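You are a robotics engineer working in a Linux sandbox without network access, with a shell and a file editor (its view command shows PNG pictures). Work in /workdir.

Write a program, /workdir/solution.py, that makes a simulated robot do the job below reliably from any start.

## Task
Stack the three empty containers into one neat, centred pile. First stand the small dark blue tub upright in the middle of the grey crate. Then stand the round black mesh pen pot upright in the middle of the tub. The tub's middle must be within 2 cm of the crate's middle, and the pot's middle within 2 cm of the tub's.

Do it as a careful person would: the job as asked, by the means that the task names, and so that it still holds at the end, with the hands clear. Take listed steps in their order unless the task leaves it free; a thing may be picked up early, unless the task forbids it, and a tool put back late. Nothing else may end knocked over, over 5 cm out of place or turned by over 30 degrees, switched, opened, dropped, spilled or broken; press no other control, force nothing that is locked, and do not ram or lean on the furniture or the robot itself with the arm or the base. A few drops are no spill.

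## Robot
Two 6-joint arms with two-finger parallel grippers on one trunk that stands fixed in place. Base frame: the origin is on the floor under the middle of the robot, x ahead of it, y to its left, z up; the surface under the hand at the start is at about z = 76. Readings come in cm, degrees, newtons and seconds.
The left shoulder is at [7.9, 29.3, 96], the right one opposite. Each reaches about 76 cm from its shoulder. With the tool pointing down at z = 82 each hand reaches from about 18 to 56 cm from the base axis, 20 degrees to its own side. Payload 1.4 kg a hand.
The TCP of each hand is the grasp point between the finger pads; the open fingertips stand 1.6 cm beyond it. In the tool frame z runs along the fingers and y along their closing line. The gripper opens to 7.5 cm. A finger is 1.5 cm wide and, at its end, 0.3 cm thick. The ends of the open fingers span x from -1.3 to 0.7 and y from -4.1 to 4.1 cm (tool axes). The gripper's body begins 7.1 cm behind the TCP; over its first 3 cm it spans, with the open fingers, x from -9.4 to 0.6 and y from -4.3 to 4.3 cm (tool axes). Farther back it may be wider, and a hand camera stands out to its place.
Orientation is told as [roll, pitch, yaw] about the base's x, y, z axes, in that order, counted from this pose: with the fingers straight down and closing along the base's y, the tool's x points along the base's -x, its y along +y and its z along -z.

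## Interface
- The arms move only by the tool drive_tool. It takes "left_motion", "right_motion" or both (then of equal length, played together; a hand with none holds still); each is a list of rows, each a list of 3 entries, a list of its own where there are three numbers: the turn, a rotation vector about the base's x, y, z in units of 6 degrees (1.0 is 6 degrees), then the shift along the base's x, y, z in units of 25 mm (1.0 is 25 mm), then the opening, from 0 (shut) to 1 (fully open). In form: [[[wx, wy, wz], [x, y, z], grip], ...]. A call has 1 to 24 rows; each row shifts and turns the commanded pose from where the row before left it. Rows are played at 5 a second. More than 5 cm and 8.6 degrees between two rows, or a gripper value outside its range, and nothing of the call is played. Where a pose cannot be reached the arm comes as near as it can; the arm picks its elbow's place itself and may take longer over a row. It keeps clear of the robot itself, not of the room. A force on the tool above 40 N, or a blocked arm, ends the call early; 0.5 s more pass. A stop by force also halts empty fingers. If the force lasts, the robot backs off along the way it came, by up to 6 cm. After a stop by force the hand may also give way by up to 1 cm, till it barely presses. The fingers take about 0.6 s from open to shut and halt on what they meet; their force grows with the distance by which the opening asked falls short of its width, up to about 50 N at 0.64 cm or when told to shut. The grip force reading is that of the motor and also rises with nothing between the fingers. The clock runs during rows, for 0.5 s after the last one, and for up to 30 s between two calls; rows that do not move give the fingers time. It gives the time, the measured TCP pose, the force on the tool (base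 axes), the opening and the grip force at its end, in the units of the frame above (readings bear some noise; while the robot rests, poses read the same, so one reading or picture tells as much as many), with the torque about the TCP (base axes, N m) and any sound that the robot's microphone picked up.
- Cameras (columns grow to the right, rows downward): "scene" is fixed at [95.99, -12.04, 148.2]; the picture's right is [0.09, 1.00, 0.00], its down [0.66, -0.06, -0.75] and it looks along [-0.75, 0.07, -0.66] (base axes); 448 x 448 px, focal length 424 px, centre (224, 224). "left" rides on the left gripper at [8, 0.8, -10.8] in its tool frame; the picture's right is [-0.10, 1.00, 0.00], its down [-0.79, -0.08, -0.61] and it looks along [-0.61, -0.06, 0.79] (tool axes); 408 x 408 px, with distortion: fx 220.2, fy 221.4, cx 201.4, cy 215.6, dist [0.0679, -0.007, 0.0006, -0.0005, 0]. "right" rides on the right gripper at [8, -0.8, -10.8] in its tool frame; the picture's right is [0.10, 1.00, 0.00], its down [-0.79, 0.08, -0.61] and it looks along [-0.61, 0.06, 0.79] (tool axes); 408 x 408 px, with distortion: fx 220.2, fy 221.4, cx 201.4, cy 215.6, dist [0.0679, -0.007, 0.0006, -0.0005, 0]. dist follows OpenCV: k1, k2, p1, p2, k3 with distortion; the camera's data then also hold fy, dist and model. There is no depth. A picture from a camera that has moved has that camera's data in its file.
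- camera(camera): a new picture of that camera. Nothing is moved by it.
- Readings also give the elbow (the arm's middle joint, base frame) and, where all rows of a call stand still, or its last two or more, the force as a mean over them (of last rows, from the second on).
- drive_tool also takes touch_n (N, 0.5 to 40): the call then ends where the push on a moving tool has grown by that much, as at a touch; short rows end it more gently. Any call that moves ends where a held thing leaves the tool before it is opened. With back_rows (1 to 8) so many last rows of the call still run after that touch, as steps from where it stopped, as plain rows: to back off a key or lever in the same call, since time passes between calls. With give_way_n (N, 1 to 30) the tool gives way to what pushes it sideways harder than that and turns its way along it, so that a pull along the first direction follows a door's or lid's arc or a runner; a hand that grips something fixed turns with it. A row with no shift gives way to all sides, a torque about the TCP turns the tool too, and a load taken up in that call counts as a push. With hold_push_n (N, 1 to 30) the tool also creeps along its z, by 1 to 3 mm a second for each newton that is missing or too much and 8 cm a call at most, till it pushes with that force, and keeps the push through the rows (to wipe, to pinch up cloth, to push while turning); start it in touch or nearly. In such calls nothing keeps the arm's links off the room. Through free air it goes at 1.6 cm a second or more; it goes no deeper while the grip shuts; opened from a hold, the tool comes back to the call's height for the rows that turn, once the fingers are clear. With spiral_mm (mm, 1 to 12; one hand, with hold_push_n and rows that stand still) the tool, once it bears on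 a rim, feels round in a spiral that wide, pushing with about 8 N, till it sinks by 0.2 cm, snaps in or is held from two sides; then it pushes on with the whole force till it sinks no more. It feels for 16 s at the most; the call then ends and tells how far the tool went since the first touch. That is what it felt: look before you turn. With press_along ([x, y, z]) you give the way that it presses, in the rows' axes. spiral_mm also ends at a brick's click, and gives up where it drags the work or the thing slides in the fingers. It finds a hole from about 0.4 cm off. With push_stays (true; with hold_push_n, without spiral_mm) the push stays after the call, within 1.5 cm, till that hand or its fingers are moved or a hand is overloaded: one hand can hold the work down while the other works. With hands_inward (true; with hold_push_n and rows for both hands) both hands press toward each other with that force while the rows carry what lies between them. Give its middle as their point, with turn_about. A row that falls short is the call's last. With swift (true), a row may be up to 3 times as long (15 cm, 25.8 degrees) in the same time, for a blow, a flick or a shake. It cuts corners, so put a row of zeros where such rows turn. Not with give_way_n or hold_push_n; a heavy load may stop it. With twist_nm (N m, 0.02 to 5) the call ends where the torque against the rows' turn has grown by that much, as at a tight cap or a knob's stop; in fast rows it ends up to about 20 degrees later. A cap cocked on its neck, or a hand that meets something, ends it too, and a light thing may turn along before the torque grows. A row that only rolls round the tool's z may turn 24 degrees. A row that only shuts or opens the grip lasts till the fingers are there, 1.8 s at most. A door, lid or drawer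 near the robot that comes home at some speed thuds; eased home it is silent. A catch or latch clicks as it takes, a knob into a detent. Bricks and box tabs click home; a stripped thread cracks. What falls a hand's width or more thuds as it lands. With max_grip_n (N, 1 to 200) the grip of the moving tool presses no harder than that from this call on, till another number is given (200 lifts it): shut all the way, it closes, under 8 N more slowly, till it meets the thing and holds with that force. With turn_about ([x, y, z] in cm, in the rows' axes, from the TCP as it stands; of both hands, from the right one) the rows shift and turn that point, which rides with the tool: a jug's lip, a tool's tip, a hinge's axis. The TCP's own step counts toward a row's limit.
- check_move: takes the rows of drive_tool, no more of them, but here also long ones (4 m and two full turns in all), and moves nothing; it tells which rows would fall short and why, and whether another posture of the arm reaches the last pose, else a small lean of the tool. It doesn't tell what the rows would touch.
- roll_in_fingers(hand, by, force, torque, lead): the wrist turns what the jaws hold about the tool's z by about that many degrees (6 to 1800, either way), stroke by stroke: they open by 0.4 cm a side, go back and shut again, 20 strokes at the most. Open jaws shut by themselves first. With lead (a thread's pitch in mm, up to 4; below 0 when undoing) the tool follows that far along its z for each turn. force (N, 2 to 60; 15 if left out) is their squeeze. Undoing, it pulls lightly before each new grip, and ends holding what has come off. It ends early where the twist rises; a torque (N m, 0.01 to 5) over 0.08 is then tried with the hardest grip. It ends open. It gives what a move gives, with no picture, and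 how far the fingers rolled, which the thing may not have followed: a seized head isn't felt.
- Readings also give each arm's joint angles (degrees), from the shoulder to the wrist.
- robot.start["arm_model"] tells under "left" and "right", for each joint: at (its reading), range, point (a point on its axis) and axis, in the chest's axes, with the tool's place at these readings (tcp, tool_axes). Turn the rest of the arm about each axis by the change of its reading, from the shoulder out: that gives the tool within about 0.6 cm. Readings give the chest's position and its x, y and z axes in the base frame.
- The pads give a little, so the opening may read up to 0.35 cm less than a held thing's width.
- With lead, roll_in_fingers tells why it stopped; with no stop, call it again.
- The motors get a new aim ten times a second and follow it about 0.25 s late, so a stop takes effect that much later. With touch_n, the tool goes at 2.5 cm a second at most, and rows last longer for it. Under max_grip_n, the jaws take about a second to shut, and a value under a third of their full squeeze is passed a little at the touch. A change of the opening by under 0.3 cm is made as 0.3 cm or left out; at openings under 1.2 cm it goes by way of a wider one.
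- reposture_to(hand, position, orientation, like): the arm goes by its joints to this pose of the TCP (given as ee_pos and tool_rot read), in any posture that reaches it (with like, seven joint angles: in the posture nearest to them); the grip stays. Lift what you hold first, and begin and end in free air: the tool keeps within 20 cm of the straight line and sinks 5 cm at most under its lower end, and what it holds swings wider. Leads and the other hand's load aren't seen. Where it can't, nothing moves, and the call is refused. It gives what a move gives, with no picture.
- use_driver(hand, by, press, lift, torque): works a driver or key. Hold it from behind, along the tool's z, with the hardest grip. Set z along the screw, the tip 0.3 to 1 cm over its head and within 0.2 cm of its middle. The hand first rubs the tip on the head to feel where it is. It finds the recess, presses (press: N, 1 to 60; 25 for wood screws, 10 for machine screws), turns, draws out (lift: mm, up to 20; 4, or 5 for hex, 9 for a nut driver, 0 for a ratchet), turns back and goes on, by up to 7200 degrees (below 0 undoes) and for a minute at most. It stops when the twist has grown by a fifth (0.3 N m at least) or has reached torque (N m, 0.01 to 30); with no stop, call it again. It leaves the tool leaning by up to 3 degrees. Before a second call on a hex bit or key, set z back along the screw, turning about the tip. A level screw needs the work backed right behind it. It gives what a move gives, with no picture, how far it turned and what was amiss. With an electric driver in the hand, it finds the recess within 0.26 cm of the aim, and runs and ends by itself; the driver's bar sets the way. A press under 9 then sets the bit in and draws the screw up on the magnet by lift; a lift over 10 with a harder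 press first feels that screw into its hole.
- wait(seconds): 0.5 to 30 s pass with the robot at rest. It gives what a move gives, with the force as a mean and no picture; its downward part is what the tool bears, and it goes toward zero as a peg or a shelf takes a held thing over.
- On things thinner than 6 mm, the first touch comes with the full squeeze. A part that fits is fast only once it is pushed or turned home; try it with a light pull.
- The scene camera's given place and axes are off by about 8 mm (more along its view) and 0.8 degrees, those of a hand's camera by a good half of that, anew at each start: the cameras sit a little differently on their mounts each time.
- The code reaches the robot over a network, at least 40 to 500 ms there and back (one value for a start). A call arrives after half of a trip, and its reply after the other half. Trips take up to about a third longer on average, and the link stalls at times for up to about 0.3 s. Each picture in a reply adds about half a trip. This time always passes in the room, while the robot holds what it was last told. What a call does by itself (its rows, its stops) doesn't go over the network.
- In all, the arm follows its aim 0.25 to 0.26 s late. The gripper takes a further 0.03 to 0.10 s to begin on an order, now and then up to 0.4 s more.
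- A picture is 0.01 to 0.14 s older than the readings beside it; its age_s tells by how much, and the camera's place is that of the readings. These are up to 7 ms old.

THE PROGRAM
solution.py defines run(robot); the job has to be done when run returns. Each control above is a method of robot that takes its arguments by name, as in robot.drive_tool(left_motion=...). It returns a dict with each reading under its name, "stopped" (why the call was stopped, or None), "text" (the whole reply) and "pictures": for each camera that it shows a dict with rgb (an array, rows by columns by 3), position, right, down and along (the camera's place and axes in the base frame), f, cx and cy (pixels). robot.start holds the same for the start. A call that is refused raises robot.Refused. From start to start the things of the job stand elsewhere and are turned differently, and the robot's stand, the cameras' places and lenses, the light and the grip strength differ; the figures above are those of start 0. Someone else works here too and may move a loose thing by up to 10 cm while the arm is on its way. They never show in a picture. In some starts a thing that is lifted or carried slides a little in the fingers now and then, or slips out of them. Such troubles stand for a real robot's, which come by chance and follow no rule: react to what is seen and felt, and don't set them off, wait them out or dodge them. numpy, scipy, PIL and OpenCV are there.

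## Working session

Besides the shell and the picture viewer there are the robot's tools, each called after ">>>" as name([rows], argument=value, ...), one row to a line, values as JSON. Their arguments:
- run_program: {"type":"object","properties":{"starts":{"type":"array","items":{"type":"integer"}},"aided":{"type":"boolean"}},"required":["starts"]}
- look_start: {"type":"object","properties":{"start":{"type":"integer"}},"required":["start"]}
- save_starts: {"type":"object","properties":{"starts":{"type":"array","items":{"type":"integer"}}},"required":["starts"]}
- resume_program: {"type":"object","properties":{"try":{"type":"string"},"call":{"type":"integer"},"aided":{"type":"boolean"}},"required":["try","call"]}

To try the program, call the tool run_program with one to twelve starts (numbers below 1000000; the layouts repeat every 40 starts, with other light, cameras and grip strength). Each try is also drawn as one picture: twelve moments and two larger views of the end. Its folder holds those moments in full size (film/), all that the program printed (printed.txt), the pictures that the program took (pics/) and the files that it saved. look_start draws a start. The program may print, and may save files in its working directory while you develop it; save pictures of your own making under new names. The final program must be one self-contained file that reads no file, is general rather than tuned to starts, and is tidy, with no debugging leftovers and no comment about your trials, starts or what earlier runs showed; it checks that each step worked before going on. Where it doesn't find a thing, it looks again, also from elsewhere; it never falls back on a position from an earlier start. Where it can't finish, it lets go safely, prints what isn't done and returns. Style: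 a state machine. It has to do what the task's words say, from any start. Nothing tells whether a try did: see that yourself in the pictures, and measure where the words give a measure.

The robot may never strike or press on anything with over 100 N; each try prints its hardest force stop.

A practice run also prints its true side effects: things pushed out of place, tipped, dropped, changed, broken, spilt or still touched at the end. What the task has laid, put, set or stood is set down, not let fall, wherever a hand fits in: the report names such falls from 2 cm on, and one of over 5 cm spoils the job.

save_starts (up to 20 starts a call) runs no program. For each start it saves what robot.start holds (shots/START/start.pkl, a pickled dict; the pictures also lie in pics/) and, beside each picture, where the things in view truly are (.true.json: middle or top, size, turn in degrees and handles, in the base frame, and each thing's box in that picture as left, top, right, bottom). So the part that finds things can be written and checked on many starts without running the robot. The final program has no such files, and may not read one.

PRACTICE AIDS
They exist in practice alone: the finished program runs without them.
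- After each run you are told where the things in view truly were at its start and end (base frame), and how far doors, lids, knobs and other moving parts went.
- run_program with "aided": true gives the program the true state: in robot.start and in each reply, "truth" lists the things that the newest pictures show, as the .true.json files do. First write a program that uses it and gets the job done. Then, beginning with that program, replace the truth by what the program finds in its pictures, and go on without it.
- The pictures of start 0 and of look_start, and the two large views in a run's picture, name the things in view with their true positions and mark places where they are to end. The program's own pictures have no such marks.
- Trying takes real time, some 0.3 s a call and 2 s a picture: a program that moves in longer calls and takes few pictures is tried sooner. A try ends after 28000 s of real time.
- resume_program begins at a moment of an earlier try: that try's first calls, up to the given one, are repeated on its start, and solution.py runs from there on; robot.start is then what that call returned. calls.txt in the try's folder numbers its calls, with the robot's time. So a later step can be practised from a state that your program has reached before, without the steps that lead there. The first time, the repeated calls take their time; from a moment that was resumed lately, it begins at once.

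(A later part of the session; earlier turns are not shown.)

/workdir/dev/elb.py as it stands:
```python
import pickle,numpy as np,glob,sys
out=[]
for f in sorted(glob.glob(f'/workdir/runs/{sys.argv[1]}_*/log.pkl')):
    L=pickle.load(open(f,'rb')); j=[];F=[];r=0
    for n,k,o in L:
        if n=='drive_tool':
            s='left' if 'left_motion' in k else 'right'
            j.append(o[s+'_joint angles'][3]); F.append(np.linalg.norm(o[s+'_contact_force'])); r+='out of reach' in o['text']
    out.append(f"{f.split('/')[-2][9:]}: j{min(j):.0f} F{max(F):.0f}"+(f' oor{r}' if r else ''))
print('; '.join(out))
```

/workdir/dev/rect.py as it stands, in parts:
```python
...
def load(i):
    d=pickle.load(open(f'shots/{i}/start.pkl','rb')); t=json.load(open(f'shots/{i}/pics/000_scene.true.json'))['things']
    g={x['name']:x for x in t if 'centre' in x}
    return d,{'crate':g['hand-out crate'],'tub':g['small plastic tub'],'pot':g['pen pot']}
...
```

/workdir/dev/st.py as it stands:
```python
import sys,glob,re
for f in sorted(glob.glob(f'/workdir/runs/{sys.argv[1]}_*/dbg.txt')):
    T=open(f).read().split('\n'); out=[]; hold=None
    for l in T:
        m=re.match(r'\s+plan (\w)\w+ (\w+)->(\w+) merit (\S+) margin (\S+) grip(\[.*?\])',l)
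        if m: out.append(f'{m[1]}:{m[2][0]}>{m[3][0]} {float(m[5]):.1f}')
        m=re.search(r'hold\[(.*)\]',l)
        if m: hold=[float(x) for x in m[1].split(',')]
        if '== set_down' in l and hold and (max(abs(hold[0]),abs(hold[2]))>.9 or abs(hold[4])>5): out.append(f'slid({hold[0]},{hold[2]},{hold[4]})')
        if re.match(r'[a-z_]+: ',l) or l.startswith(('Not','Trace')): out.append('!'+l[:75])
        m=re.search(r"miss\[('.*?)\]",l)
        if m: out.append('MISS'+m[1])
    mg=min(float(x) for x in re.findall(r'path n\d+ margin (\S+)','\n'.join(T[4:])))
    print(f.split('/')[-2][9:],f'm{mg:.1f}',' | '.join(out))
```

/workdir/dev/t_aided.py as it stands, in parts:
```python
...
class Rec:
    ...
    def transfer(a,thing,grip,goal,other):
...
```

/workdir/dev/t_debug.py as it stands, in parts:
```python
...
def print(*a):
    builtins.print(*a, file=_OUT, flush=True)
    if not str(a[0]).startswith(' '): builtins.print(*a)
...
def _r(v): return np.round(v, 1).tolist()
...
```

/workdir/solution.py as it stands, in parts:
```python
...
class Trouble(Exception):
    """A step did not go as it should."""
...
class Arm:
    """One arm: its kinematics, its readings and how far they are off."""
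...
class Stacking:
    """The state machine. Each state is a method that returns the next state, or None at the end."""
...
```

>>> run_program(starts=[130,131,119,138,139,140,141,142,143,144,145,146], aided=true)

```text
start 130: the program ran to its end; ended at 175 s after 87 calls; force stops 0; side effects: none; picture: runs/015_start130/film.png
truly, at the start (base frame, cm): small plastic tub middle [39.0, 24.0, 80.5], turned 0.0 degrees; crate top [42.0, -7.0, 77.2], turned -90.0 degrees; pen pot middle [33.0, -37.0, 80.9], turned -90.0 degrees; small plastic tub top [39.0, 24.0, 76.3], turned 0.0 degrees; hand-out crate middle [42.0, -7.0, 84.5], turned -90.0 degrees; packing card middle [45.0, -46.0, 76.0], turned -86.0 degrees
truly, at the end (base frame, cm): small plastic tub middle [41.6, -7.2, 81.7], turned -90.0 degrees; crate top [42.0, -7.0, 77.2], turned -90.0 degrees; pen pot middle [41.6, -7.2, 82.4], turned -86.0 degrees; small plastic tub top [41.6, -7.2, 77.5], turned -90.0 degrees; packing card middle [45.0, -46.0, 76.0], turned -86.0 degrees; hand-out crate middle [42.0, -7.0, 84.5], turned -90.0 degrees; rubber stamp middle [39.0, -65.0, 79.9], turned -80.0 degrees
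truly, parts that move: kitchen scale tare button slides from 0 (shut) to 2 (open) mm: -0 at the start, -0 to -0 on the way, -0 at the end
Done: the tub is 0.2 cm off the crate's middle, the pot 0.1 cm off the tub's.

start 131: the program ran to its end; ended at 165 s after 79 calls; force stops 0; side effects: none; picture: runs/015_start131/film.png
truly, at the start (base frame, cm): small plastic tub middle [44.0, 39.0, 80.5], turned 0.0 degrees; crate top [47.0, 8.0, 77.2], turned -90.0 degrees; pen pot middle [38.0, -22.0, 80.9], turned -90.0 degrees; small plastic tub top [44.0, 39.0, 76.3], turned 0.0 degrees; hand-out crate middle [47.0, 8.0, 84.5], turned -90.0 degrees; packing card middle [50.0, -31.0, 76.0], turned -86.0 degrees
truly, at the end (base frame, cm): small plastic tub middle [47.1, 7.9, 81.7], turned -91.0 degrees; pen pot middle [47.5, 8.2, 82.4], turned -75.0 degrees; rubber stamp middle [44.0, -50.0, 79.9], turned -80.0 degrees; packing card middle [50.0, -31.0, 76.0], turned -86.0 degrees; hand-out crate middle [47.0, 8.0, 84.5], turned -90.0 degrees
Done: the tub is 0.3 cm off the crate's middle, the pot 0.4 cm off the tub's.

start 119: the program ran to its end; ended at 208 s after 116 calls; force stops 0; side effects: none; picture: runs/015_start119/film.png
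truly, at the start (base frame, cm): small plastic tub middle [44.0, 34.0, 80.5], turned 0.0 degrees; crate top [47.0, 3.0, 77.2], turned -90.0 degrees; pen pot middle [38.0, -27.0, 80.9], turned -90.0 degrees; small plastic tub top [44.0, 34.0, 76.3], turned 0.0 degrees; hand-out crate middle [47.0, 3.0, 84.5], turned -90.0 degrees
truly, at the end (base frame, cm): small plastic tub middle [47.0, 3.0, 81.7], turned -91.0 degrees; pen pot middle [47.4, 3.2, 82.4], turned -79.0 degrees; packing card middle [50.0, -36.0, 76.0], turned -86.0 degrees; rubber stamp middle [44.0, -55.0, 79.9], turned -80.0 degrees; hand-out crate middle [47.0, 3.0, 84.5], turned -90.0 degrees
truly, parts that move: kitchen scale tare button slides from 0 (shut) to 2 (open) mm: -0 at the start, -0 to -0 on the way, -0 at the end
Done: the tub is 0.1 cm off the crate's middle, the pot 0.3 cm off the tub's.

start 138: the program ran to its end; ended at 185 s after 90 calls; force stops 0; side effects: none; picture: runs/015_start138/film.png
truly, at the start (base frame, cm): small plastic tub middle [39.0, 29.0, 80.5], turned 0.0 degrees; crate top [42.0, -2.0, 77.2], turned -90.0 degrees; pen pot middle [33.0, -32.0, 80.9], turned -90.0 degrees; small plastic tub top [39.0, 29.0, 76.3], turned 0.0 degrees; hand-out crate middle [42.0, -2.0, 84.5], turned -90.0 degrees
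truly, at the end (base frame, cm): small plastic tub middle [41.8, -2.4, 81.7], turned -90.0 degrees; crate top [42.0, -2.0, 77.2], turned -90.0 degrees; pen pot middle [41.8, -2.5, 82.4], turned -95.0 degrees; small plastic tub top [41.8, -2.4, 77.5], turned -90.0 degrees; packing card middle [45.0, -41.0, 76.0], turned -86.0 degrees; hand-out crate middle [42.0, -2.0, 84.5], turned -90.0 degrees; rubber stamp middle [39.0, -60.0, 79.9], turned -80.0 degrees
truly, parts that move: kitchen scale tare button slides from 0 (shut) to 2 (open) mm: -0 at the start, -0 to -0 on the way, -0 at the end
Done: the tub is 0.3 cm off the crate's middle, the pot 0.4 cm off the tub's.

start 139: the program ran to its end; ended at 221 s after 109 calls; force stops 0; side effects: none; picture: runs/015_start139/film.png
truly, at the start (base frame, cm): small plastic tub middle [44.0, 19.0, 80.5], turned 0.0 degrees; crate top [47.0, -12.0, 77.2], turned -90.0 degrees; pen pot middle [38.0, -42.0, 80.9], turned -90.0 degrees; small plastic tub top [44.0, 19.0, 76.3], turned 0.0 degrees; hand-out crate middle [47.0, -12.0, 84.5], turned -90.0 degrees; wet wipe pack middle [33.4, 68.8, 78.5], turned -40.0 degrees; travel wipe sachet middle [35.3, 73.8, 81.5], turned -78.0 degrees; wet wipe pack middle [50.2, 70.9, 83.6], turned -7.0 degrees; wet wipe pack middle [41.4, 75.9, 78.5], turned -37.0 degrees; wet wipe pack middle [60.8, 66.2, 78.5], turned -4.0 degrees
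truly, at the end (base frame, cm): small plastic tub middle [46.8, -11.8, 81.7], turned -91.0 degrees; pen pot middle [46.7, -11.7, 82.4], turned -91.0 degrees; small plastic tub top [46.8, -11.8, 77.5], turned -91.0 degrees; hand-out crate middle [47.0, -12.0, 84.5], turned -90.0 degrees; packing card middle [50.0, -51.0, 76.0], turned -86.0 degrees
truly, parts that move: kitchen scale tare button slides from 0 (shut) to 2 (open) mm: -0 at the start, -0 to -0 on the way, -0 at the end
Done: the tub is 0.3 cm off the crate's middle, the pot 0.2 cm off the tub's.

start 140: the program ran to its end; ended at 227 s after 114 calls; force stops 0; side effects: none; picture: runs/015_start140/film.png
truly, at the start (base frame, cm): small plastic tub middle [49.0, 24.0, 80.5], turned 0.0 degrees; crate top [52.0, -7.0, 77.2], turned -90.0 degrees; pen pot middle [43.0, -37.0, 80.9], turned -90.0 degrees; small plastic tub top [49.0, 24.0, 76.3], turned 0.0 degrees; hand-out crate middle [52.0, -7.0, 84.5], turned -90.0 degrees; wet wipe pack middle [38.4, 73.8, 78.5], turned -40.0 degrees; travel wipe sachet middle [40.3, 78.8, 81.5], turned -78.0 degrees; wet wipe pack middle [55.2, 75.9, 83.6], turned -7.0 degrees
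truly, at the end (base frame, cm): small plastic tub middle [52.2, -7.3, 81.7], turned -92.0 degrees; pen pot middle [52.7, -7.1, 82.4], turned -76.0 degrees; small plastic tub top [52.2, -7.3, 77.5], turned -92.0 degrees; hand-out crate middle [52.0, -7.0, 84.5], turned -90.0 degrees; packing card middle [55.0, -46.0, 76.0], turned -86.0 degrees
truly, parts that move: kitchen scale tare button slides from 0 (shut) to 2 (open) mm: -0 at the start, -0 to -0 on the way, -0 at the end
Done: the tub is 0.4 cm off the crate's middle, the pot 0.2 cm off the tub's.

start 141: the program ran to its end; ended at 224 s after 115 calls; force stops 0; side effects: none; picture: runs/015_start141/film.png
truly, at the start (base frame, cm): small plastic tub middle [49.0, 29.0, 80.5], turned 0.0 degrees; pen pot middle [43.0, -32.0, 80.9], turned -90.0 degrees; small plastic tub top [49.0, 29.0, 76.3], turned 0.0 degrees; hand-out crate middle [52.0, -2.0, 84.5], turned -90.0 degrees; wet wipe pack middle [38.4, 78.8, 78.5], turned -40.0 degrees; travel wipe sachet middle [40.3, 83.8, 81.5], turned -78.0 degrees
truly, at the end (base frame, cm): small plastic tub middle [52.0, -2.2, 81.7], turned -90.0 degrees; pen pot middle [52.4, -1.9, 82.4], turned -73.0 degrees; packing card middle [55.0, -41.0, 76.0], turned -86.0 degrees
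truly, parts that move: kitchen scale tare button slides from 0 (shut) to 2 (open) mm: -0 at the start, -0 to -0 on the way, -0 at the end
Done: the tub is 0.2 cm off the crate's middle, the pot 0.4 cm off the tub's.

start 142: the program ran to its end; ended at 212 s after 106 calls; force stops 0; side effects: none; picture: runs/015_start142/film.png
truly, at the start (base frame, cm): small plastic tub middle [54.0, 29.0, 80.5], turned 0.0 degrees; crate top [57.0, -2.0, 77.2], turned -90.0 degrees; pen pot middle [48.0, -32.0, 80.9], turned -90.0 degrees; small plastic tub top [54.0, 29.0, 76.3], turned 0.0 degrees; hand-out crate middle [57.0, -2.0, 84.5], turned -90.0 degrees; wet wipe pack middle [43.4, 78.8, 78.5], turned -40.0 degrees
truly, at the end (base frame, cm): small plastic tub middle [57.0, -2.0, 81.7], turned -91.0 degrees; pen pot middle [57.3, -1.9, 82.4], turned -69.0 degrees
truly, parts that move: kitchen scale tare button slides from 0 (shut) to 2 (open) mm: -0 at the start, -0 to -0 on the way, -0 at the end
Done: the tub is 0.2 cm off the crate's middle, the pot 0.5 cm off the tub's.

start 143: the program ran to its end; ended at 166 s after 84 calls; force stops 0; side effects: none; picture: runs/015_start143/film.png
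truly, at the start (base frame, cm): small plastic tub middle [39.0, 34.0, 80.5], turned 0.0 degrees; crate top [42.0, 3.0, 77.2], turned -90.0 degrees; pen pot middle [33.0, -27.0, 80.9], turned -90.0 degrees; small plastic tub top [39.0, 34.0, 76.3], turned 0.0 degrees; hand-out crate middle [42.0, 3.0, 84.5], turned -90.0 degrees; packing card middle [45.0, -36.0, 76.0], turned -86.0 degrees
truly, at the end (base frame, cm): small plastic tub middle [41.6, 2.9, 81.7], turned -90.0 degrees; crate top [42.0, 3.0, 77.2], turned -90.0 degrees; pen pot middle [41.8, 2.9, 82.4], turned -92.0 degrees; small plastic tub top [41.6, 2.9, 77.5], turned -90.0 degrees; packing card middle [45.0, -36.0, 76.0], turned -86.0 degrees; rubber stamp middle [39.0, -55.0, 79.9], turned -80.0 degrees; hand-out crate middle [42.0, 3.0, 84.5], turned -90.0 degrees
truly, parts that move: kitchen scale tare button slides from 0 (shut) to 2 (open) mm: -0 at the start, -0 to -0 on the way, -0 at the end
Done: the tub is 0.3 cm off the crate's middle, the pot 0.4 cm off the tub's.

start 144: the program ran to its end; ended at 215 s after 109 calls; force stops 0; side effects: none; picture: runs/015_start144/film.png
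truly, at the start (base frame, cm): small plastic tub middle [54.0, 24.0, 80.5], turned 0.0 degrees; crate top [57.0, -7.0, 77.2], turned -90.0 degrees; pen pot middle [48.0, -37.0, 80.9], turned -90.0 degrees; small plastic tub top [54.0, 24.0, 76.3], turned 0.0 degrees; hand-out crate middle [57.0, -7.0, 84.5], turned -90.0 degrees; wet wipe pack middle [43.4, 73.8, 78.5], turned -40.0 degrees; travel wipe sachet middle [45.3, 78.8, 81.5], turned -78.0 degrees; packing card middle [60.0, -46.0, 76.0], turned -86.0 degrees
truly, at the end (base frame, cm): small plastic tub middle [57.6, -6.9, 81.7], turned -90.0 degrees; pen pot middle [57.7, -7.1, 82.4], turned -76.0 degrees
Done: the tub is 0.7 cm off the crate's middle, the pot 0.8 cm off the tub's.

start 145: the program ran to its end; ended at 234 s after 116 calls; force stops 0; side effects: none; picture: runs/015_start145/film.png
truly, at the start (base frame, cm): small plastic tub middle [44.0, 24.0, 80.5], turned 0.0 degrees; crate top [47.0, -7.0, 77.2], turned -90.0 degrees; pen pot middle [38.0, -37.0, 80.9], turned -90.0 degrees; small plastic tub top [44.0, 24.0, 76.3], turned 0.0 degrees; hand-out crate middle [47.0, -7.0, 84.5], turned -90.0 degrees; wet wipe pack middle [33.4, 73.8, 78.5], turned -40.0 degrees; travel wipe sachet middle [35.3, 78.8, 81.5], turned -78.0 degrees; wet wipe pack middle [50.2, 75.9, 83.6], turned -7.0 degrees; wet wipe pack middle [41.4, 80.9, 78.5], turned -37.0 degrees; wet wipe pack middle [60.8, 71.2, 78.5], turned -4.0 degrees; wet wipe pack middle [59.2, 81.5, 87.6], turned -88.0 degrees; packing card middle [50.0, -46.0, 76.0], turned -86.0 degrees
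truly, at the end (base frame, cm): small plastic tub middle [46.8, -7.1, 81.7], turned -91.0 degrees; pen pot middle [47.1, -6.8, 82.4], turned -92.0 degrees; packing card middle [50.0, -46.0, 76.0], turned -86.0 degrees; hand-out crate middle [47.0, -7.0, 84.5], turned -90.0 degrees
truly, parts that move: kitchen scale tare button slides from 0 (shut) to 2 (open) mm: -0 at the start, -0 to -0 on the way, -0 at the end
Done: the tub is 0.2 cm off the crate's middle, the pot 0.4 cm off the tub's.

start 146: the program ran to its end; ended at 172 s after 85 calls; force stops 0; side effects: none; picture: runs/015_start146/film.png
truly, at the start (base frame, cm): small plastic tub middle [44.0, 34.0, 80.5], turned 0.0 degrees; pen pot middle [38.0, -27.0, 80.9], turned -90.0 degrees; small plastic tub top [44.0, 34.0, 76.3], turned 0.0 degrees; hand-out crate middle [47.0, 3.0, 84.5], turned -90.0 degrees; wet wipe pack middle [33.4, 83.8, 78.5], turned -40.0 degrees; travel wipe sachet middle [35.3, 88.8, 81.5], turned -78.0 degrees; wet wipe pack middle [50.2, 85.9, 83.6], turned -7.0 degrees; wet wipe pack middle [41.4, 90.9, 78.5], turned -37.0 degrees; packing card middle [50.0, -36.0, 76.0], turned -86.0 degrees; wet wipe pack middle [60.8, 81.2, 78.5], turned -4.0 degrees
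truly, at the end (base frame, cm): small plastic tub middle [46.8, 3.2, 81.7], turned -89.0 degrees; pen pot middle [46.8, 3.6, 82.4], turned -106.0 degrees; packing card middle [50.0, -36.0, 76.0], turned -86.0 degrees; rubber stamp middle [44.0, -55.0, 79.9], turned -80.0 degrees; hand-out crate middle [47.0, 3.0, 84.5], turned -90.0 degrees
truly, parts that move: kitchen scale tare button slides from 0 (shut) to 2 (open) mm: -0 at the start, -0 to -0 on the way, -0 at the end
Done: the tub is 0.3 cm off the crate's middle, the pot 0.4 cm off the tub's.
```

```bash
cd /workdir && python3 dev/st.py 015; python3 dev/elb.py 015
```

```text
119 m1.3 l:t>c 2.8 | l:t>c 2.5 | l:t>N 3.0 | l:t>c 2.7 | r:p>t 2.8 | slid(-0.1,0.3,-6.0)
130 m1.4 l:t>c 2.6 | r:p>t 3.0 | r:p>t 2.9
131 m1.3 l:t>c 2.3 | r:p>t 2.6
138 m1.4 l:t>c 2.7 | l:t>c 2.7 | r:p>t 3.0
139 m1.4 l:t>N 3.0 | l:t>c 2.6 | r:p>t 2.9
140 m1.3 l:t>N 3.0 | l:t>N 3.0 | l:t>c 2.7 | r:p>t 2.8
141 m1.3 l:t>N 3.0 | l:t>c 2.4 | r:p>t 2.8
142 m1.3 l:t>N 3.0 | l:t>c 2.7 | r:p>t 2.2
143 m1.4 l:t>c 2.7 | slid(-1.1,1.6,4.4) | r:p>t 3.0 | slid(-0.6,-0.1,7.9)
144 m1.3 l:t>N 3.0 | l:t>c 2.5 | r:p>t 2.4
145 m1.4 l:t>N 3.0 | l:t>N 3.0 | l:t>N 3.0 | l:t>c 1.6 | r:p>t 2.9
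146 m1.3 l:t>c 2.5 | r:p>t 2.8
119: j41 F11; 130: j38 F17; 131: j39 F12; 138: j44 F14; 139: j38 F13; 140: j44 F14; 141: j48 F11; 142: j45 F13; 143: j55 F14; 144: j42 F11; 145: j49 F14; 146: j42 F15
```

>>> run_program(starts=[147,148,149,150,151,152,153,154,155,156,157,158], aided=true)

```text
start 147: the program ran to its end; ended at 177 s after 87 calls; force stops 0; side effects: none; picture: runs/016_start147/film.png
truly, at the start (base frame, cm): small plastic tub middle [44.0, 34.0, 80.5], turned 0.0 degrees; crate top [47.0, 3.0, 77.2], turned -90.0 degrees; pen pot middle [38.0, -27.0, 80.9], turned -90.0 degrees; small plastic tub top [44.0, 34.0, 76.3], turned 0.0 degrees; hand-out crate middle [47.0, 3.0, 84.5], turned -90.0 degrees; wet wipe pack middle [33.4, 83.8, 78.5], turned -40.0 degrees
truly, at the end (base frame, cm): small plastic tub middle [46.8, 2.8, 81.7], turned -90.0 degrees; pen pot middle [47.0, 3.3, 82.4], turned -86.0 degrees; small plastic tub top [46.8, 2.8, 77.5], turned -90.0 degrees; packing card middle [50.0, -36.0, 76.0], turned -86.0 degrees; rubber stamp middle [44.0, -55.0, 79.9], turned -80.0 degrees; hand-out crate middle [47.0, 3.0, 84.5], turned -90.0 degrees
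truly, parts that move: kitchen scale tare button slides from 0 (shut) to 2 (open) mm: -0 at the start, -0 to -0 on the way, -0 at the end
Done: the tub is 0.4 cm off the crate's middle, the pot 0.3 cm off the tub's.

start 148: the program ran to its end; ended at 172 s after 88 calls; force stops 0; side effects: none; picture: runs/016_start148/film.png
truly, at the start (base frame, cm): small plastic tub middle [39.0, 34.0, 80.5], turned 0.0 degrees; crate top [42.0, 3.0, 77.2], turned -90.0 degrees; pen pot middle [33.0, -27.0, 80.9], turned -90.0 degrees; small plastic tub top [39.0, 34.0, 76.3], turned 0.0 degrees; hand-out crate middle [42.0, 3.0, 84.5], turned -90.0 degrees; packing card middle [45.0, -36.0, 76.0], turned -86.0 degrees
truly, at the end (base frame, cm): small plastic tub middle [41.8, 2.8, 81.7], turned -90.0 degrees; crate top [42.0, 3.0, 77.2], turned -90.0 degrees; pen pot middle [42.4, 3.4, 82.4], turned -93.0 degrees; small plastic tub top [41.8, 2.8, 77.5], turned -90.0 degrees; packing card middle [45.0, -36.0, 76.0], turned -86.0 degrees; rubber stamp middle [39.0, -55.0, 79.9], turned -80.0 degrees; hand-out crate middle [42.0, 3.0, 84.5], turned -90.0 degrees
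truly, parts that move: kitchen scale tare button slides from 0 (shut) to 2 (open) mm: -0 at the start, -0 to -0 on the way, -0 at the end
Done: the tub is 0.3 cm off the crate's middle, the pot 0.6 cm off the tub's.

start 149: the program ran to its end; ended at 242 s after 114 calls; force stops 0; side effects: none; picture: runs/016_start149/film.png
truly, at the start (base frame, cm): small plastic tub middle [49.0, 24.0, 80.5], turned 0.0 degrees; pen pot middle [43.0, -37.0, 80.9], turned -90.0 degrees; small plastic tub top [49.0, 24.0, 76.3], turned 0.0 degrees; hand-out crate middle [52.0, -7.0, 84.5], turned -90.0 degrees; wet wipe pack middle [38.4, 73.8, 78.5], turned -40.0 degrees; travel wipe sachet middle [40.3, 78.8, 81.5], turned -78.0 degrees; wet wipe pack middle [55.2, 75.9, 83.6], turned -7.0 degrees
truly, at the end (base frame, cm): small plastic tub middle [51.9, -6.9, 81.7], turned -91.0 degrees; pen pot middle [52.5, -6.6, 82.4], turned -95.0 degrees; hand-out crate middle [52.0, -7.0, 84.5], turned -90.0 degrees; packing card middle [55.0, -46.0, 76.0], turned -86.0 degrees
truly, parts that move: kitchen scale tare button slides from 0 (shut) to 2 (open) mm: -0 at the start, -0 to -0 on the way, -0 at the end
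Done: the tub is 0.3 cm off the crate's middle, the pot 0.5 cm off the tub's.

start 150: the program ran to its end; ended at 203 s after 106 calls; force stops 0; side effects: none; picture: runs/016_start150/film.png
truly, at the start (base frame, cm): small plastic tub middle [39.0, 24.0, 80.5], turned 0.0 degrees; crate top [42.0, -7.0, 77.2], turned -90.0 degrees; pen pot middle [33.0, -37.0, 80.9], turned -90.0 degrees; small plastic tub top [39.0, 24.0, 76.3], turned 0.0 degrees; hand-out crate middle [42.0, -7.0, 84.5], turned -90.0 degrees; wet wipe pack middle [28.4, 73.8, 78.5], turned -40.0 degrees; packing card middle [45.0, -46.0, 76.0], turned -86.0 degrees; travel wipe sachet middle [30.3, 78.8, 81.5], turned -78.0 degrees; wet wipe pack middle [45.2, 75.9, 83.6], turned -7.0 degrees; wet wipe pack middle [36.4, 80.9, 78.5], turned -37.0 degrees; wet wipe pack middle [55.8, 71.2, 78.5], turned -4.0 degrees; filled-in packing slip middle [62.5, -47.0, 76.2], its own corners [[59.5, -40.3, 76.0], [57.9, -52.8, 76.0], [65.5, -53.8, 76.0], [67.0, -41.2, 76.0]], 100% lying open
truly, at the end (base frame, cm): small plastic tub middle [42.0, -6.9, 81.7], turned -91.0 degrees; crate top [42.0, -7.0, 77.2], turned -90.0 degrees; pen pot middle [42.5, -7.0, 82.4], turned -92.0 degrees; small plastic tub top [42.0, -6.9, 77.5], turned -91.0 degrees; packing card middle [45.0, -46.0, 76.0], turned -86.0 degrees; hand-out crate middle [42.0, -7.0, 84.5], turned -90.0 degrees; rubber stamp middle [39.0, -65.0, 79.9], turned -80.0 degrees
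truly, parts that move: kitchen scale tare button slides from 0 (shut) to 2 (open) mm: -0 at the start, -0 to -0 on the way, -0 at the end
carry: the left arm stopped in row 7 (left hand): the held thing left the tool; the commanded pose is now the measured one
Done: the tub is 0.2 cm off the crate's middle, the pot 0.6 cm off the tub's.

start 151: the program ran to its end; ended at 182 s after 112 calls; force stops 0; side effects: none; picture: runs/016_start151/film.png
truly, at the start (base frame, cm): small plastic tub middle [44.0, 24.0, 80.5], turned 0.0 degrees; crate top [46.4, -6.6, 77.2], turned -92.0 degrees; pen pot middle [38.0, -37.0, 80.9], turned -90.0 degrees; small plastic tub top [44.0, 24.0, 76.3], turned 0.0 degrees; hand-out crate middle [46.4, -6.6, 84.5], turned -92.0 degrees; wet wipe pack middle [33.4, 73.8, 78.5], turned -40.0 degrees; travel wipe sachet middle [35.3, 78.8, 81.5], turned -78.0 degrees; wet wipe pack middle [50.2, 75.9, 83.6], turned -7.0 degrees; packing card middle [50.0, -46.0, 76.0], turned -86.0 degrees; wet wipe pack middle [41.4, 80.9, 78.5], turned -37.0 degrees
truly, at the end (base frame, cm): small plastic tub middle [46.9, -6.9, 81.7], turned -92.0 degrees; pen pot middle [46.9, -7.0, 82.4], turned -94.0 degrees; small plastic tub top [46.9, -6.9, 77.5], turned -92.0 degrees; hand-out crate middle [46.4, -6.6, 84.5], turned -92.0 degrees; packing card middle [50.0, -46.0, 76.0], turned -86.0 degrees
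truly, parts that move: kitchen scale tare button slides from 0 (shut) to 2 (open) mm: -0 at the start, -0 to -0 on the way, -0 at the end
Done: the tub is 0.6 cm off the crate's middle, the pot 0.4 cm off the tub's.

start 152: the program ran to its end; ended at 229 s after 108 calls; force stops 0; side effects: none; picture: runs/016_start152/film.png
truly, at the start (base frame, cm): small plastic tub middle [44.0, 24.0, 80.5], turned 0.0 degrees; crate top [47.0, -7.0, 77.2], turned -90.0 degrees; pen pot middle [38.0, -37.0, 80.9], turned -90.0 degrees; small plastic tub top [44.0, 24.0, 76.3], turned 0.0 degrees; hand-out crate middle [47.0, -7.0, 84.5], turned -90.0 degrees; packing card middle [50.0, -46.0, 76.0], turned -86.0 degrees
truly, at the end (base frame, cm): small plastic tub middle [47.1, -7.0, 81.7], turned -91.0 degrees; pen pot middle [47.3, -7.1, 82.4], turned -92.0 degrees; hand-out crate middle [47.0, -7.0, 84.5], turned -90.0 degrees; packing card middle [50.0, -46.0, 76.0], turned -86.0 degrees
truly, parts that move: kitchen scale tare button slides from 0 (shut) to 2 (open) mm: -0 at the start, -0 to -0 on the way, -0 at the end
Done: the tub is 0.1 cm off the crate's middle, the pot 0.2 cm off the tub's.

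start 153: the program ran to its end; ended at 185 s after 113 calls; force stops 0; side effects: none; picture: runs/016_start153/film.png
truly, at the start (base frame, cm): small plastic tub middle [49.0, 24.0, 80.5], turned 0.0 degrees; crate top [52.0, -7.0, 77.2], turned -90.0 degrees; pen pot middle [43.0, -37.0, 80.9], turned -90.0 degrees; small plastic tub top [49.0, 24.0, 76.3], turned 0.0 degrees; hand-out crate middle [52.0, -7.0, 84.5], turned -90.0 degrees; wet wipe pack middle [38.4, 73.8, 78.5], turned -40.0 degrees; travel wipe sachet middle [40.3, 78.8, 81.5], turned -78.0 degrees; wet wipe pack middle [55.2, 75.9, 83.6], turned -7.0 degrees; wet wipe pack middle [46.4, 80.9, 78.5], turned -37.0 degrees
truly, at the end (base frame, cm): small plastic tub middle [52.0, -6.9, 81.7], turned -91.0 degrees; pen pot middle [52.0, -6.8, 82.4], turned -77.0 degrees; small plastic tub top [52.0, -6.9, 77.5], turned -91.0 degrees; hand-out crate middle [52.0, -7.0, 84.5], turned -90.0 degrees; packing card middle [55.0, -46.0, 76.0], turned -86.0 degrees
truly, parts that move: kitchen scale tare button slides from 0 (shut) to 2 (open) mm: -0 at the start, -0 to -0 on the way, -0 at the end
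Done: the tub is 0.3 cm off the crate's middle, the pot 0.1 cm off the tub's.

start 154: the program ran to its end; ended at 160 s after 88 calls; force stops 0; side effects: none; picture: runs/016_start154/film.png
truly, at the start (base frame, cm): small plastic tub middle [44.0, 34.0, 80.5], turned 0.0 degrees; crate top [47.0, 3.0, 77.2], turned -90.0 degrees; pen pot middle [38.0, -27.0, 80.9], turned -90.0 degrees; small plastic tub top [44.0, 34.0, 76.3], turned 0.0 degrees; hand-out crate middle [47.0, 3.0, 84.5], turned -90.0 degrees; packing card middle [50.0, -36.0, 76.0], turned -86.0 degrees
truly, at the end (base frame, cm): small plastic tub middle [46.9, 3.0, 81.7], turned -91.0 degrees; pen pot middle [47.5, 3.6, 82.4], turned -77.0 degrees; packing card middle [50.0, -36.0, 76.0], turned -86.0 degrees; rubber stamp middle [44.0, -55.0, 79.9], turned -80.0 degrees; hand-out crate middle [47.0, 3.0, 84.5], turned -90.0 degrees
truly, parts that move: kitchen scale tare button slides from 0 (shut) to 2 (open) mm: -0 at the start, -0 to -0 on the way, -0 at the end
Done: the tub is 0.2 cm off the crate's middle, the pot 0.5 cm off the tub's.

start 155: the program ran to its end; ended at 166 s after 82 calls; force stops 0; side effects: none; picture: runs/016_start155/film.png
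truly, at the start (base frame, cm): small plastic tub middle [39.0, 24.0, 80.5], turned 0.0 degrees; crate top [42.0, -7.0, 77.2], turned -90.0 degrees; pen pot middle [33.0, -37.0, 80.9], turned -90.0 degrees; small plastic tub top [39.0, 24.0, 76.3], turned 0.0 degrees; hand-out crate middle [42.0, -7.0, 84.5], turned -90.0 degrees; wet wipe pack middle [28.4, 73.8, 78.5], turned -40.0 degrees; travel wipe sachet middle [30.3, 78.8, 81.5], turned -78.0 degrees; wet wipe pack middle [45.2, 75.9, 83.6], turned -7.0 degrees; wet wipe pack middle [36.4, 80.9, 78.5], turned -37.0 degrees; packing card middle [45.0, -46.0, 76.0], turned -86.0 degrees; wet wipe pack middle [55.8, 71.2, 78.5], turned -4.0 degrees
truly, at the end (base frame, cm): small plastic tub middle [41.8, -7.0, 81.7], turned 0.0 degrees; crate top [42.0, -7.0, 77.2], turned -90.0 degrees; pen pot middle [41.7, -6.8, 82.4], turned -90.0 degrees; packing card middle [45.0, -46.0, 76.0], turned -86.0 degrees; hand-out crate middle [42.0, -7.0, 84.5], turned -90.0 degrees; rubber stamp middle [39.0, -65.0, 79.9], turned -80.0 degrees
Done: the tub is 0.1 cm off the crate's middle, the pot 0.5 cm off the tub's.

start 156: the program ran to its end; ended at 215 s after 114 calls; force stops 0; side effects: none; picture: runs/016_start156/film.png
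truly, at the start (base frame, cm): small plastic tub middle [44.0, 29.0, 80.5], turned 0.0 degrees; crate top [47.0, -2.0, 77.2], turned -90.0 degrees; pen pot middle [38.0, -32.0, 80.9], turned -90.0 degrees; small plastic tub top [44.0, 29.0, 76.3], turned 0.0 degrees; hand-out crate middle [47.0, -2.0, 84.5], turned -90.0 degrees; wet wipe pack middle [33.4, 78.8, 78.5], turned -40.0 degrees; travel wipe sachet middle [35.3, 83.8, 81.5], turned -78.0 degrees; wet wipe pack middle [50.2, 80.9, 83.6], turned -7.0 degrees
truly, at the end (base frame, cm): small plastic tub middle [46.8, -1.9, 81.7], turned -90.0 degrees; pen pot middle [46.9, -2.0, 82.4], turned -92.0 degrees; packing card middle [50.0, -41.0, 76.0], turned -86.0 degrees; rubber stamp middle [44.0, -60.0, 79.9], turned -80.0 degrees; hand-out crate middle [47.0, -2.0, 84.5], turned -90.0 degrees
Done: the tub is 0.2 cm off the crate's middle, the pot 0.2 cm off the tub's.

start 157: the program ran to its end; ended at 183 s after 86 calls; force stops 0; side effects: none; picture: runs/016_start157/film.png
truly, at the start (base frame, cm): small plastic tub middle [39.0, 39.0, 80.5], turned 0.0 degrees; crate top [42.0, 8.0, 77.2], turned -90.0 degrees; pen pot middle [33.0, -22.0, 80.9], turned -90.0 degrees; small plastic tub top [39.0, 39.0, 76.3], turned 0.0 degrees; packing card middle [45.0, -31.0, 76.0], turned -86.0 degrees; rubber stamp middle [39.0, -50.0, 79.9], turned -80.0 degrees; hand-out crate middle [42.0, 8.0, 84.5], turned -90.0 degrees; filled-in packing slip middle [62.5, -32.0, 76.2], its own corners [[59.5, -25.2, 76.0], [58.0, -37.8, 76.0], [65.5, -38.8, 76.0], [67.0, -26.2, 76.0]], 100% lying open; ink pad middle [57.0, -49.0, 76.8], turned -95.0 degrees; sponge middle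 [77.0, -33.0, 77.6]
truly, at the end (base frame, cm): small plastic tub middle [41.7, 7.8, 81.7], turned -90.0 degrees; crate top [42.0, 8.0, 77.2], turned -90.0 degrees; pen pot middle [41.7, 7.7, 82.4], turned -81.0 degrees; small plastic tub top [41.7, 7.8, 77.5], turned -90.0 degrees; packing card middle [45.0, -31.0, 76.0], turned -86.0 degrees; rubber stamp middle [39.0, -50.0, 79.9], turned -80.0 degrees; hand-out crate middle [42.0, 8.0, 84.5], turned -90.0 degrees
truly, parts that move: kitchen scale tare button slides from 0 (shut) to 2 (open) mm: -0 at the start, -0 to -0 on the way, -0 at the end
Done: the tub is 0.3 cm off the crate's middle, the pot 0.4 cm off the tub's.

start 158: the program ran to its end; ended at 204 s after 86 calls; force stops 0; side effects: none; picture: runs/016_start158/film.png
truly, at the start (base frame, cm): small plastic tub middle [44.0, 39.0, 80.5], turned 0.0 degrees; crate top [47.0, 8.0, 77.2], turned -90.0 degrees; pen pot middle [38.0, -22.0, 80.9], turned -90.0 degrees; small plastic tub top [44.0, 39.0, 76.3], turned 0.0 degrees; hand-out crate middle [47.0, 8.0, 84.5], turned -90.0 degrees; wet wipe pack middle [33.4, 88.8, 78.5], turned -40.0 degrees; travel wipe sachet middle [35.3, 93.8, 81.5], turned -78.0 degrees; wet wipe pack middle [50.2, 90.9, 83.6], turned -7.0 degrees; wet wipe pack middle [41.4, 95.9, 78.5], turned -37.0 degrees; packing card middle [50.0, -31.0, 76.0], turned -86.0 degrees
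truly, at the end (base frame, cm): small plastic tub middle [47.1, 7.7, 81.7], turned -86.0 degrees; pen pot middle [47.4, 7.9, 82.4], turned -84.0 degrees; small plastic tub top [47.1, 7.7, 77.5], turned -86.0 degrees; rubber stamp middle [44.0, -50.0, 79.9], turned -80.0 degrees; packing card middle [50.0, -31.0, 76.0], turned -86.0 degrees; hand-out crate middle [47.0, 8.0, 84.5], turned -90.0 degrees
truly, parts that move: kitchen scale tare button slides from 0 (shut) to 2 (open) mm: -0 at the start, -0 to -0 on the way, -0 at the end
Done: the tub is 0.4 cm off the crate's middle, the pot 0.7 cm off the tub's.
```

```bash
cd /workdir && python3 dev/st.py 016; python3 dev/elb.py 016
```

```text
147 m1.3 l:t>c 2.5 | r:p>t 2.5 | r:p>t 2.5 | slid(0.2,0.8,-7.2)
148 m1.4 l:t>c 2.7 | l:t>c 2.6 | r:p>t 3.0
149 m1.4 l:t>N 3.0 | l:t>N 3.0 | l:t>c 2.6 | r:p>t 2.5
150 m1.4 l:t>c 2.7 | l:t>c 2.7 | l:t>c 2.7 | !carry: the left arm stopped in row 7 (left hand): the held thing left the t | r:t>c 2.7 | r:p>t 3.0
151 m1.4 l:t>N 3.0 | l:t>c 2.7 | r:p>t 3.0
152 m1.4 l:t>N 3.0 | l:t>c 2.5 | r:p>t 3.0
153 m1.3 l:t>N 3.0 | l:t>N 3.0 | slid(0.6,1.3,-2.6) | l:t>c 2.1 | r:p>t 2.8
154 m1.3 l:t>c 2.8 | l:t>c 2.7 | r:p>t 2.8
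155 m1.4 l:t>c 2.7 | r:p>t 3.0
156 m1.3 l:t>N 3.0 | l:t>c 2.5 | r:p>t 2.8 | slid(-0.1,1.6,-7.7)
157 m1.3 l:t>c 2.7 | r:p>t 3.0 | slid(0.3,2.5,0.3)
158 m1.4 l:t>c 2.4 | l:t>c 2.1 | slid(0.9,0.5,-6.2) | r:p>t 2.6
147: j35 F13; 148: j36 F12; 149: j37 F15; 150: j57 F12; 151: j56 F13; 152: j55 F14; 153: j48 F13; 154: j42 F11; 155: j38 F14; 156: j39 F13; 157: j43 F13; 158: j36 F12
```

```bash
cd /workdir && grep -n -B9 -A12 "held thing left" runs/016_start150/dbg.txt | cut -c1-250 | head -34; grep -E "hold\[|== " runs/016_start157/dbg.txt | sed -E 's/.*(hold\[.*)/\1/' | tail -14
```

```text
33- == lift t54.5 cpu31
34-    #26 l n4 [43.2, 26.6, 84.3] [3.8, -21.1, -2.8] F[2.2, 0.5, -3.8] w0.7 t56.0 
35-  look7 [] miss[] c[42.2, -7.1, 84.5]e[0.2, -0.1, 0.0] t[43.0, 32.7, 82.6]e[0.4, 0.1, -0.0]tilt1/1 p[33.5, -37.0, 80.9]e[0.5, -0.0, 0.0] h[-0.4, -0.1, -0.2][-2.2, 2.2, -1.1] sc0.79/451 st0.77/102 sp0.84/191 lc0.55/22 lt0.52/51 1.4s hold[0.2, 0.2, 
36- == carry t56.0 cpu33
37-   path n41 margin 2.70 start 0.3 mid 3.1 spare 15.3 2.5 top 105 to [36.1, -7.0, 86.3, 5.8, -20.3, -90.8] 0.9s
38-    #29 l n24 [38.6, 4.5, 105.1] [13.9, -20.5, -60.1] F[-6.4, 6.6, -7.5] w0.24 t64.3 
39-    #30 l n6 [37.8, -2.6, 102.4] [11.8, -20.2, -81.3] F[0.0, 0.8, 2.2] w0.24 t66.1 
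40-  look8 ['c'] miss[] c[42.2, -7.1, 84.5]e[0.2, -0.1, 0.0] t[44.2, -0.4, 101.0]e[0.3, -0.0, 0.0]tilt6/6 p[33.5, -37.1, 80.9]e[0.5, -0.1, 0.0] h[0.2, 0.6, -0.5][-0.7, 0.3, 1.5] sc0.77/405 st0.74/174 sp0.85/191 lc0.69/192 lt0.62/35 4.8s hold[0.6, 0.3
41-   path n10 margin 2.47 start 2.0 mid 3.8 spare 2.8 3.3 top 102 to [36.0, -7.5, 86.4, 6.9, -20.8, -91.9] 0.1s
42:    #33 l n10 [36.8, -6.0, 93.8] [8.7, -21.2, -87.3] F[0.1, -0.4, 2.9] w0.0 t73.4 stopped in row 7 (left hand): the held thing left the tool; the commanded pose is now the measured one
43:carry: the left arm stopped in row 7 (left hand): the held thing left the tool; the commanded pose is now the measured one
44- == recover t73.4 cpu39
45-    #34 l n3 [36.9, -5.9, 93.8] [8.8, -21.2, -87.2] F[0.7, -1.7, 0.8] w2.2 t74.9 
46-   path n11 margin 2.64 start -1.4 mid 4.4 spare 5.8 2.2 top 106 to [33.9, 4.2, 106.0, 0.0, -18.0, -42.7] 0.0s
47-    #35 l n12 [33.7, 3.6, 105.9] [-1.2, -17.8, -41.5] F[5.3, -5.9, 3.6] w2.2 t78.0 
48-    #36 l n3 [33.6, 3.6, 106.1] [-1.1, -17.9, -41.6] F[-0.3, 0.8, -2.1] w7.49 t79.7 
49-  look9 ['c', 't'] miss[] c[42.3, -7.1, 84.5]e[0.3, -0.1, 0.0] t[46.9, -3.0, 81.8]e[0.5, -0.1, 0.0] p[33.5, -37.1, 80.9]e[0.5, -0.1, 0.0] h[0.4, 0.3, -0.5][-0.4, 0.7, 2.1] sc0.75/351 st0.83/77 sp0.85/191 lc0.80/393 lt0.60/204 lp0.90/10 10.0s 
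50- == decide t79.7 cpu49
51-   plan right tub->crate merit 2.70 margin 2.67 grip[-0.4, 6.0, 6.5] [41.1, -4.6, 83.7, -5.5, -19.9, 103.8] [36.3, -7.5, 83.7, -5.5, -19.9, 91.5]
52- == approach t79.7 cpu49
53-   path n14 margin 11.24 start 11.4 mid 11.3 spare 2.3 2.2 top 107 to [28.0, 32.1, 107.0, 0.0, -18.0, 0.0] 0.0s
54-    #39 l n14 [27.9, 31.8, 107.5] [-1.1, -18.5, 2.4] F[2.4, -1.3, 0.6] w7.49 t93.7 
55-    #40 r n3 [28.2, -32.1, 106.9] [-0.2, -17.7, -0.5] F[-0.6, 0.4, -0.1] w3.6 t95.1 
 == approach t99.3 cpu44
 == grasp t117.9 cpu47
 == lift t127.8 cpu48
hold[0.1, 0.2, 1.9, -0.9, -4.0, 0.1]
 == carry t129.5 cpu49
hold[0.5, 0.1, 2.0, -0.0, 0.3, -0.2]
hold[0.4, 0.2, 2.4, -0.2, 0.4, -0.1]
 == align t145.7 cpu55
hold[0.3, 0.2, 2.4, -0.4, 0.2, -0.1]
hold[0.3, 0.2, 2.5, -0.3, 0.3, -0.1]
 == set_down t155.8 cpu58
 == inspect t165.2 cpu58
 == decide t170.0 cpu64
 == finish t170.0 cpu64
```

```bash
cd /workdir && rm -rf src_v3 && cp -r src src_v3 && cat > dev/t_drop.py <<'E'


# ---- development harness: lets the load fall once, at a random point of its way
DROP_THINGS = (POT,)
STOP_AFTER = True
class _End(BaseException): pass
_run2 = run
def run(robot):
    rng = np.random.default_rng(int(abs(robot.start['left_ee_pos'][0] * 100 + robot.start['right_ee_pos'][1] * 10000)))
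    victim = DROP_THINGS[rng.integers(len(DROP_THINGS))]; left = [rng.uniform(3, 70)]; job = []
    init, play, recover = Stacking.__init__, Arm.play, Stacking.recover
    def init2(s, r): init(s, r); job.append(s)
    def play2(arm, rows, **k):
        w = job[0].world
        if w.held and w.held[1] is victim and job[0].transfer.base and left[0] > 0:
            for i, row in enumerate(rows):
                left[0] -= 2.5 * np.linalg.norm(row[1])
                if left[0] <= 0:
                    play(arm, rows[:i] + [[r[0], r[1], 0.2] for r in rows[i:i + 2]])
                    print('DROP', victim.name, _r(arm.read[:3, 3]))
                    play(arm, [[[0, 0, 0], [0, 0, 0], 0]] * 3); arm.command = arm.read
                    raise Trouble('the held thing left the tool (harness)')
        return play(arm, rows, **k)
    def recover2(s):
        nxt = recover(s)
        if STOP_AFTER:
            t = s.world.robot.truth.get(victim); print('AFTER', t and {k: t[k] for k in t if k in ('centre', 'tilt', 'yaw')}, [m.name for m in s.world.missing]); return None
        return nxt
    recover2.__name__ = 'recover'
    Stacking.__init__, Arm.play, Stacking.recover = init2, play2, recover2
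    try: _run2(robot)
    finally: Stacking.__init__, Arm.play, Stacking.recover = init, play, recover
E
cat src/*.py dev/t_debug.py dev/t_drop.py > solution.py; python3 - <<'E'
import pickle
L=pickle.load(open('/workdir/runs/011_start30/log.pkl','rb'))
for n,k,o in L[::-1]:
    t=[t for t in o.get('truth',[]) if t['name']=='pen pot']
    if t: print(t); break
E
```

```text
[{'name': 'pen pot', 'centre': [45.4, -47.5, 80.0], 'size': [8.0, 8.0, 9.8], 'yaw': -136.0, 'tilt': 90, 'foot_top_z': [74.4, 85.7]}]
```

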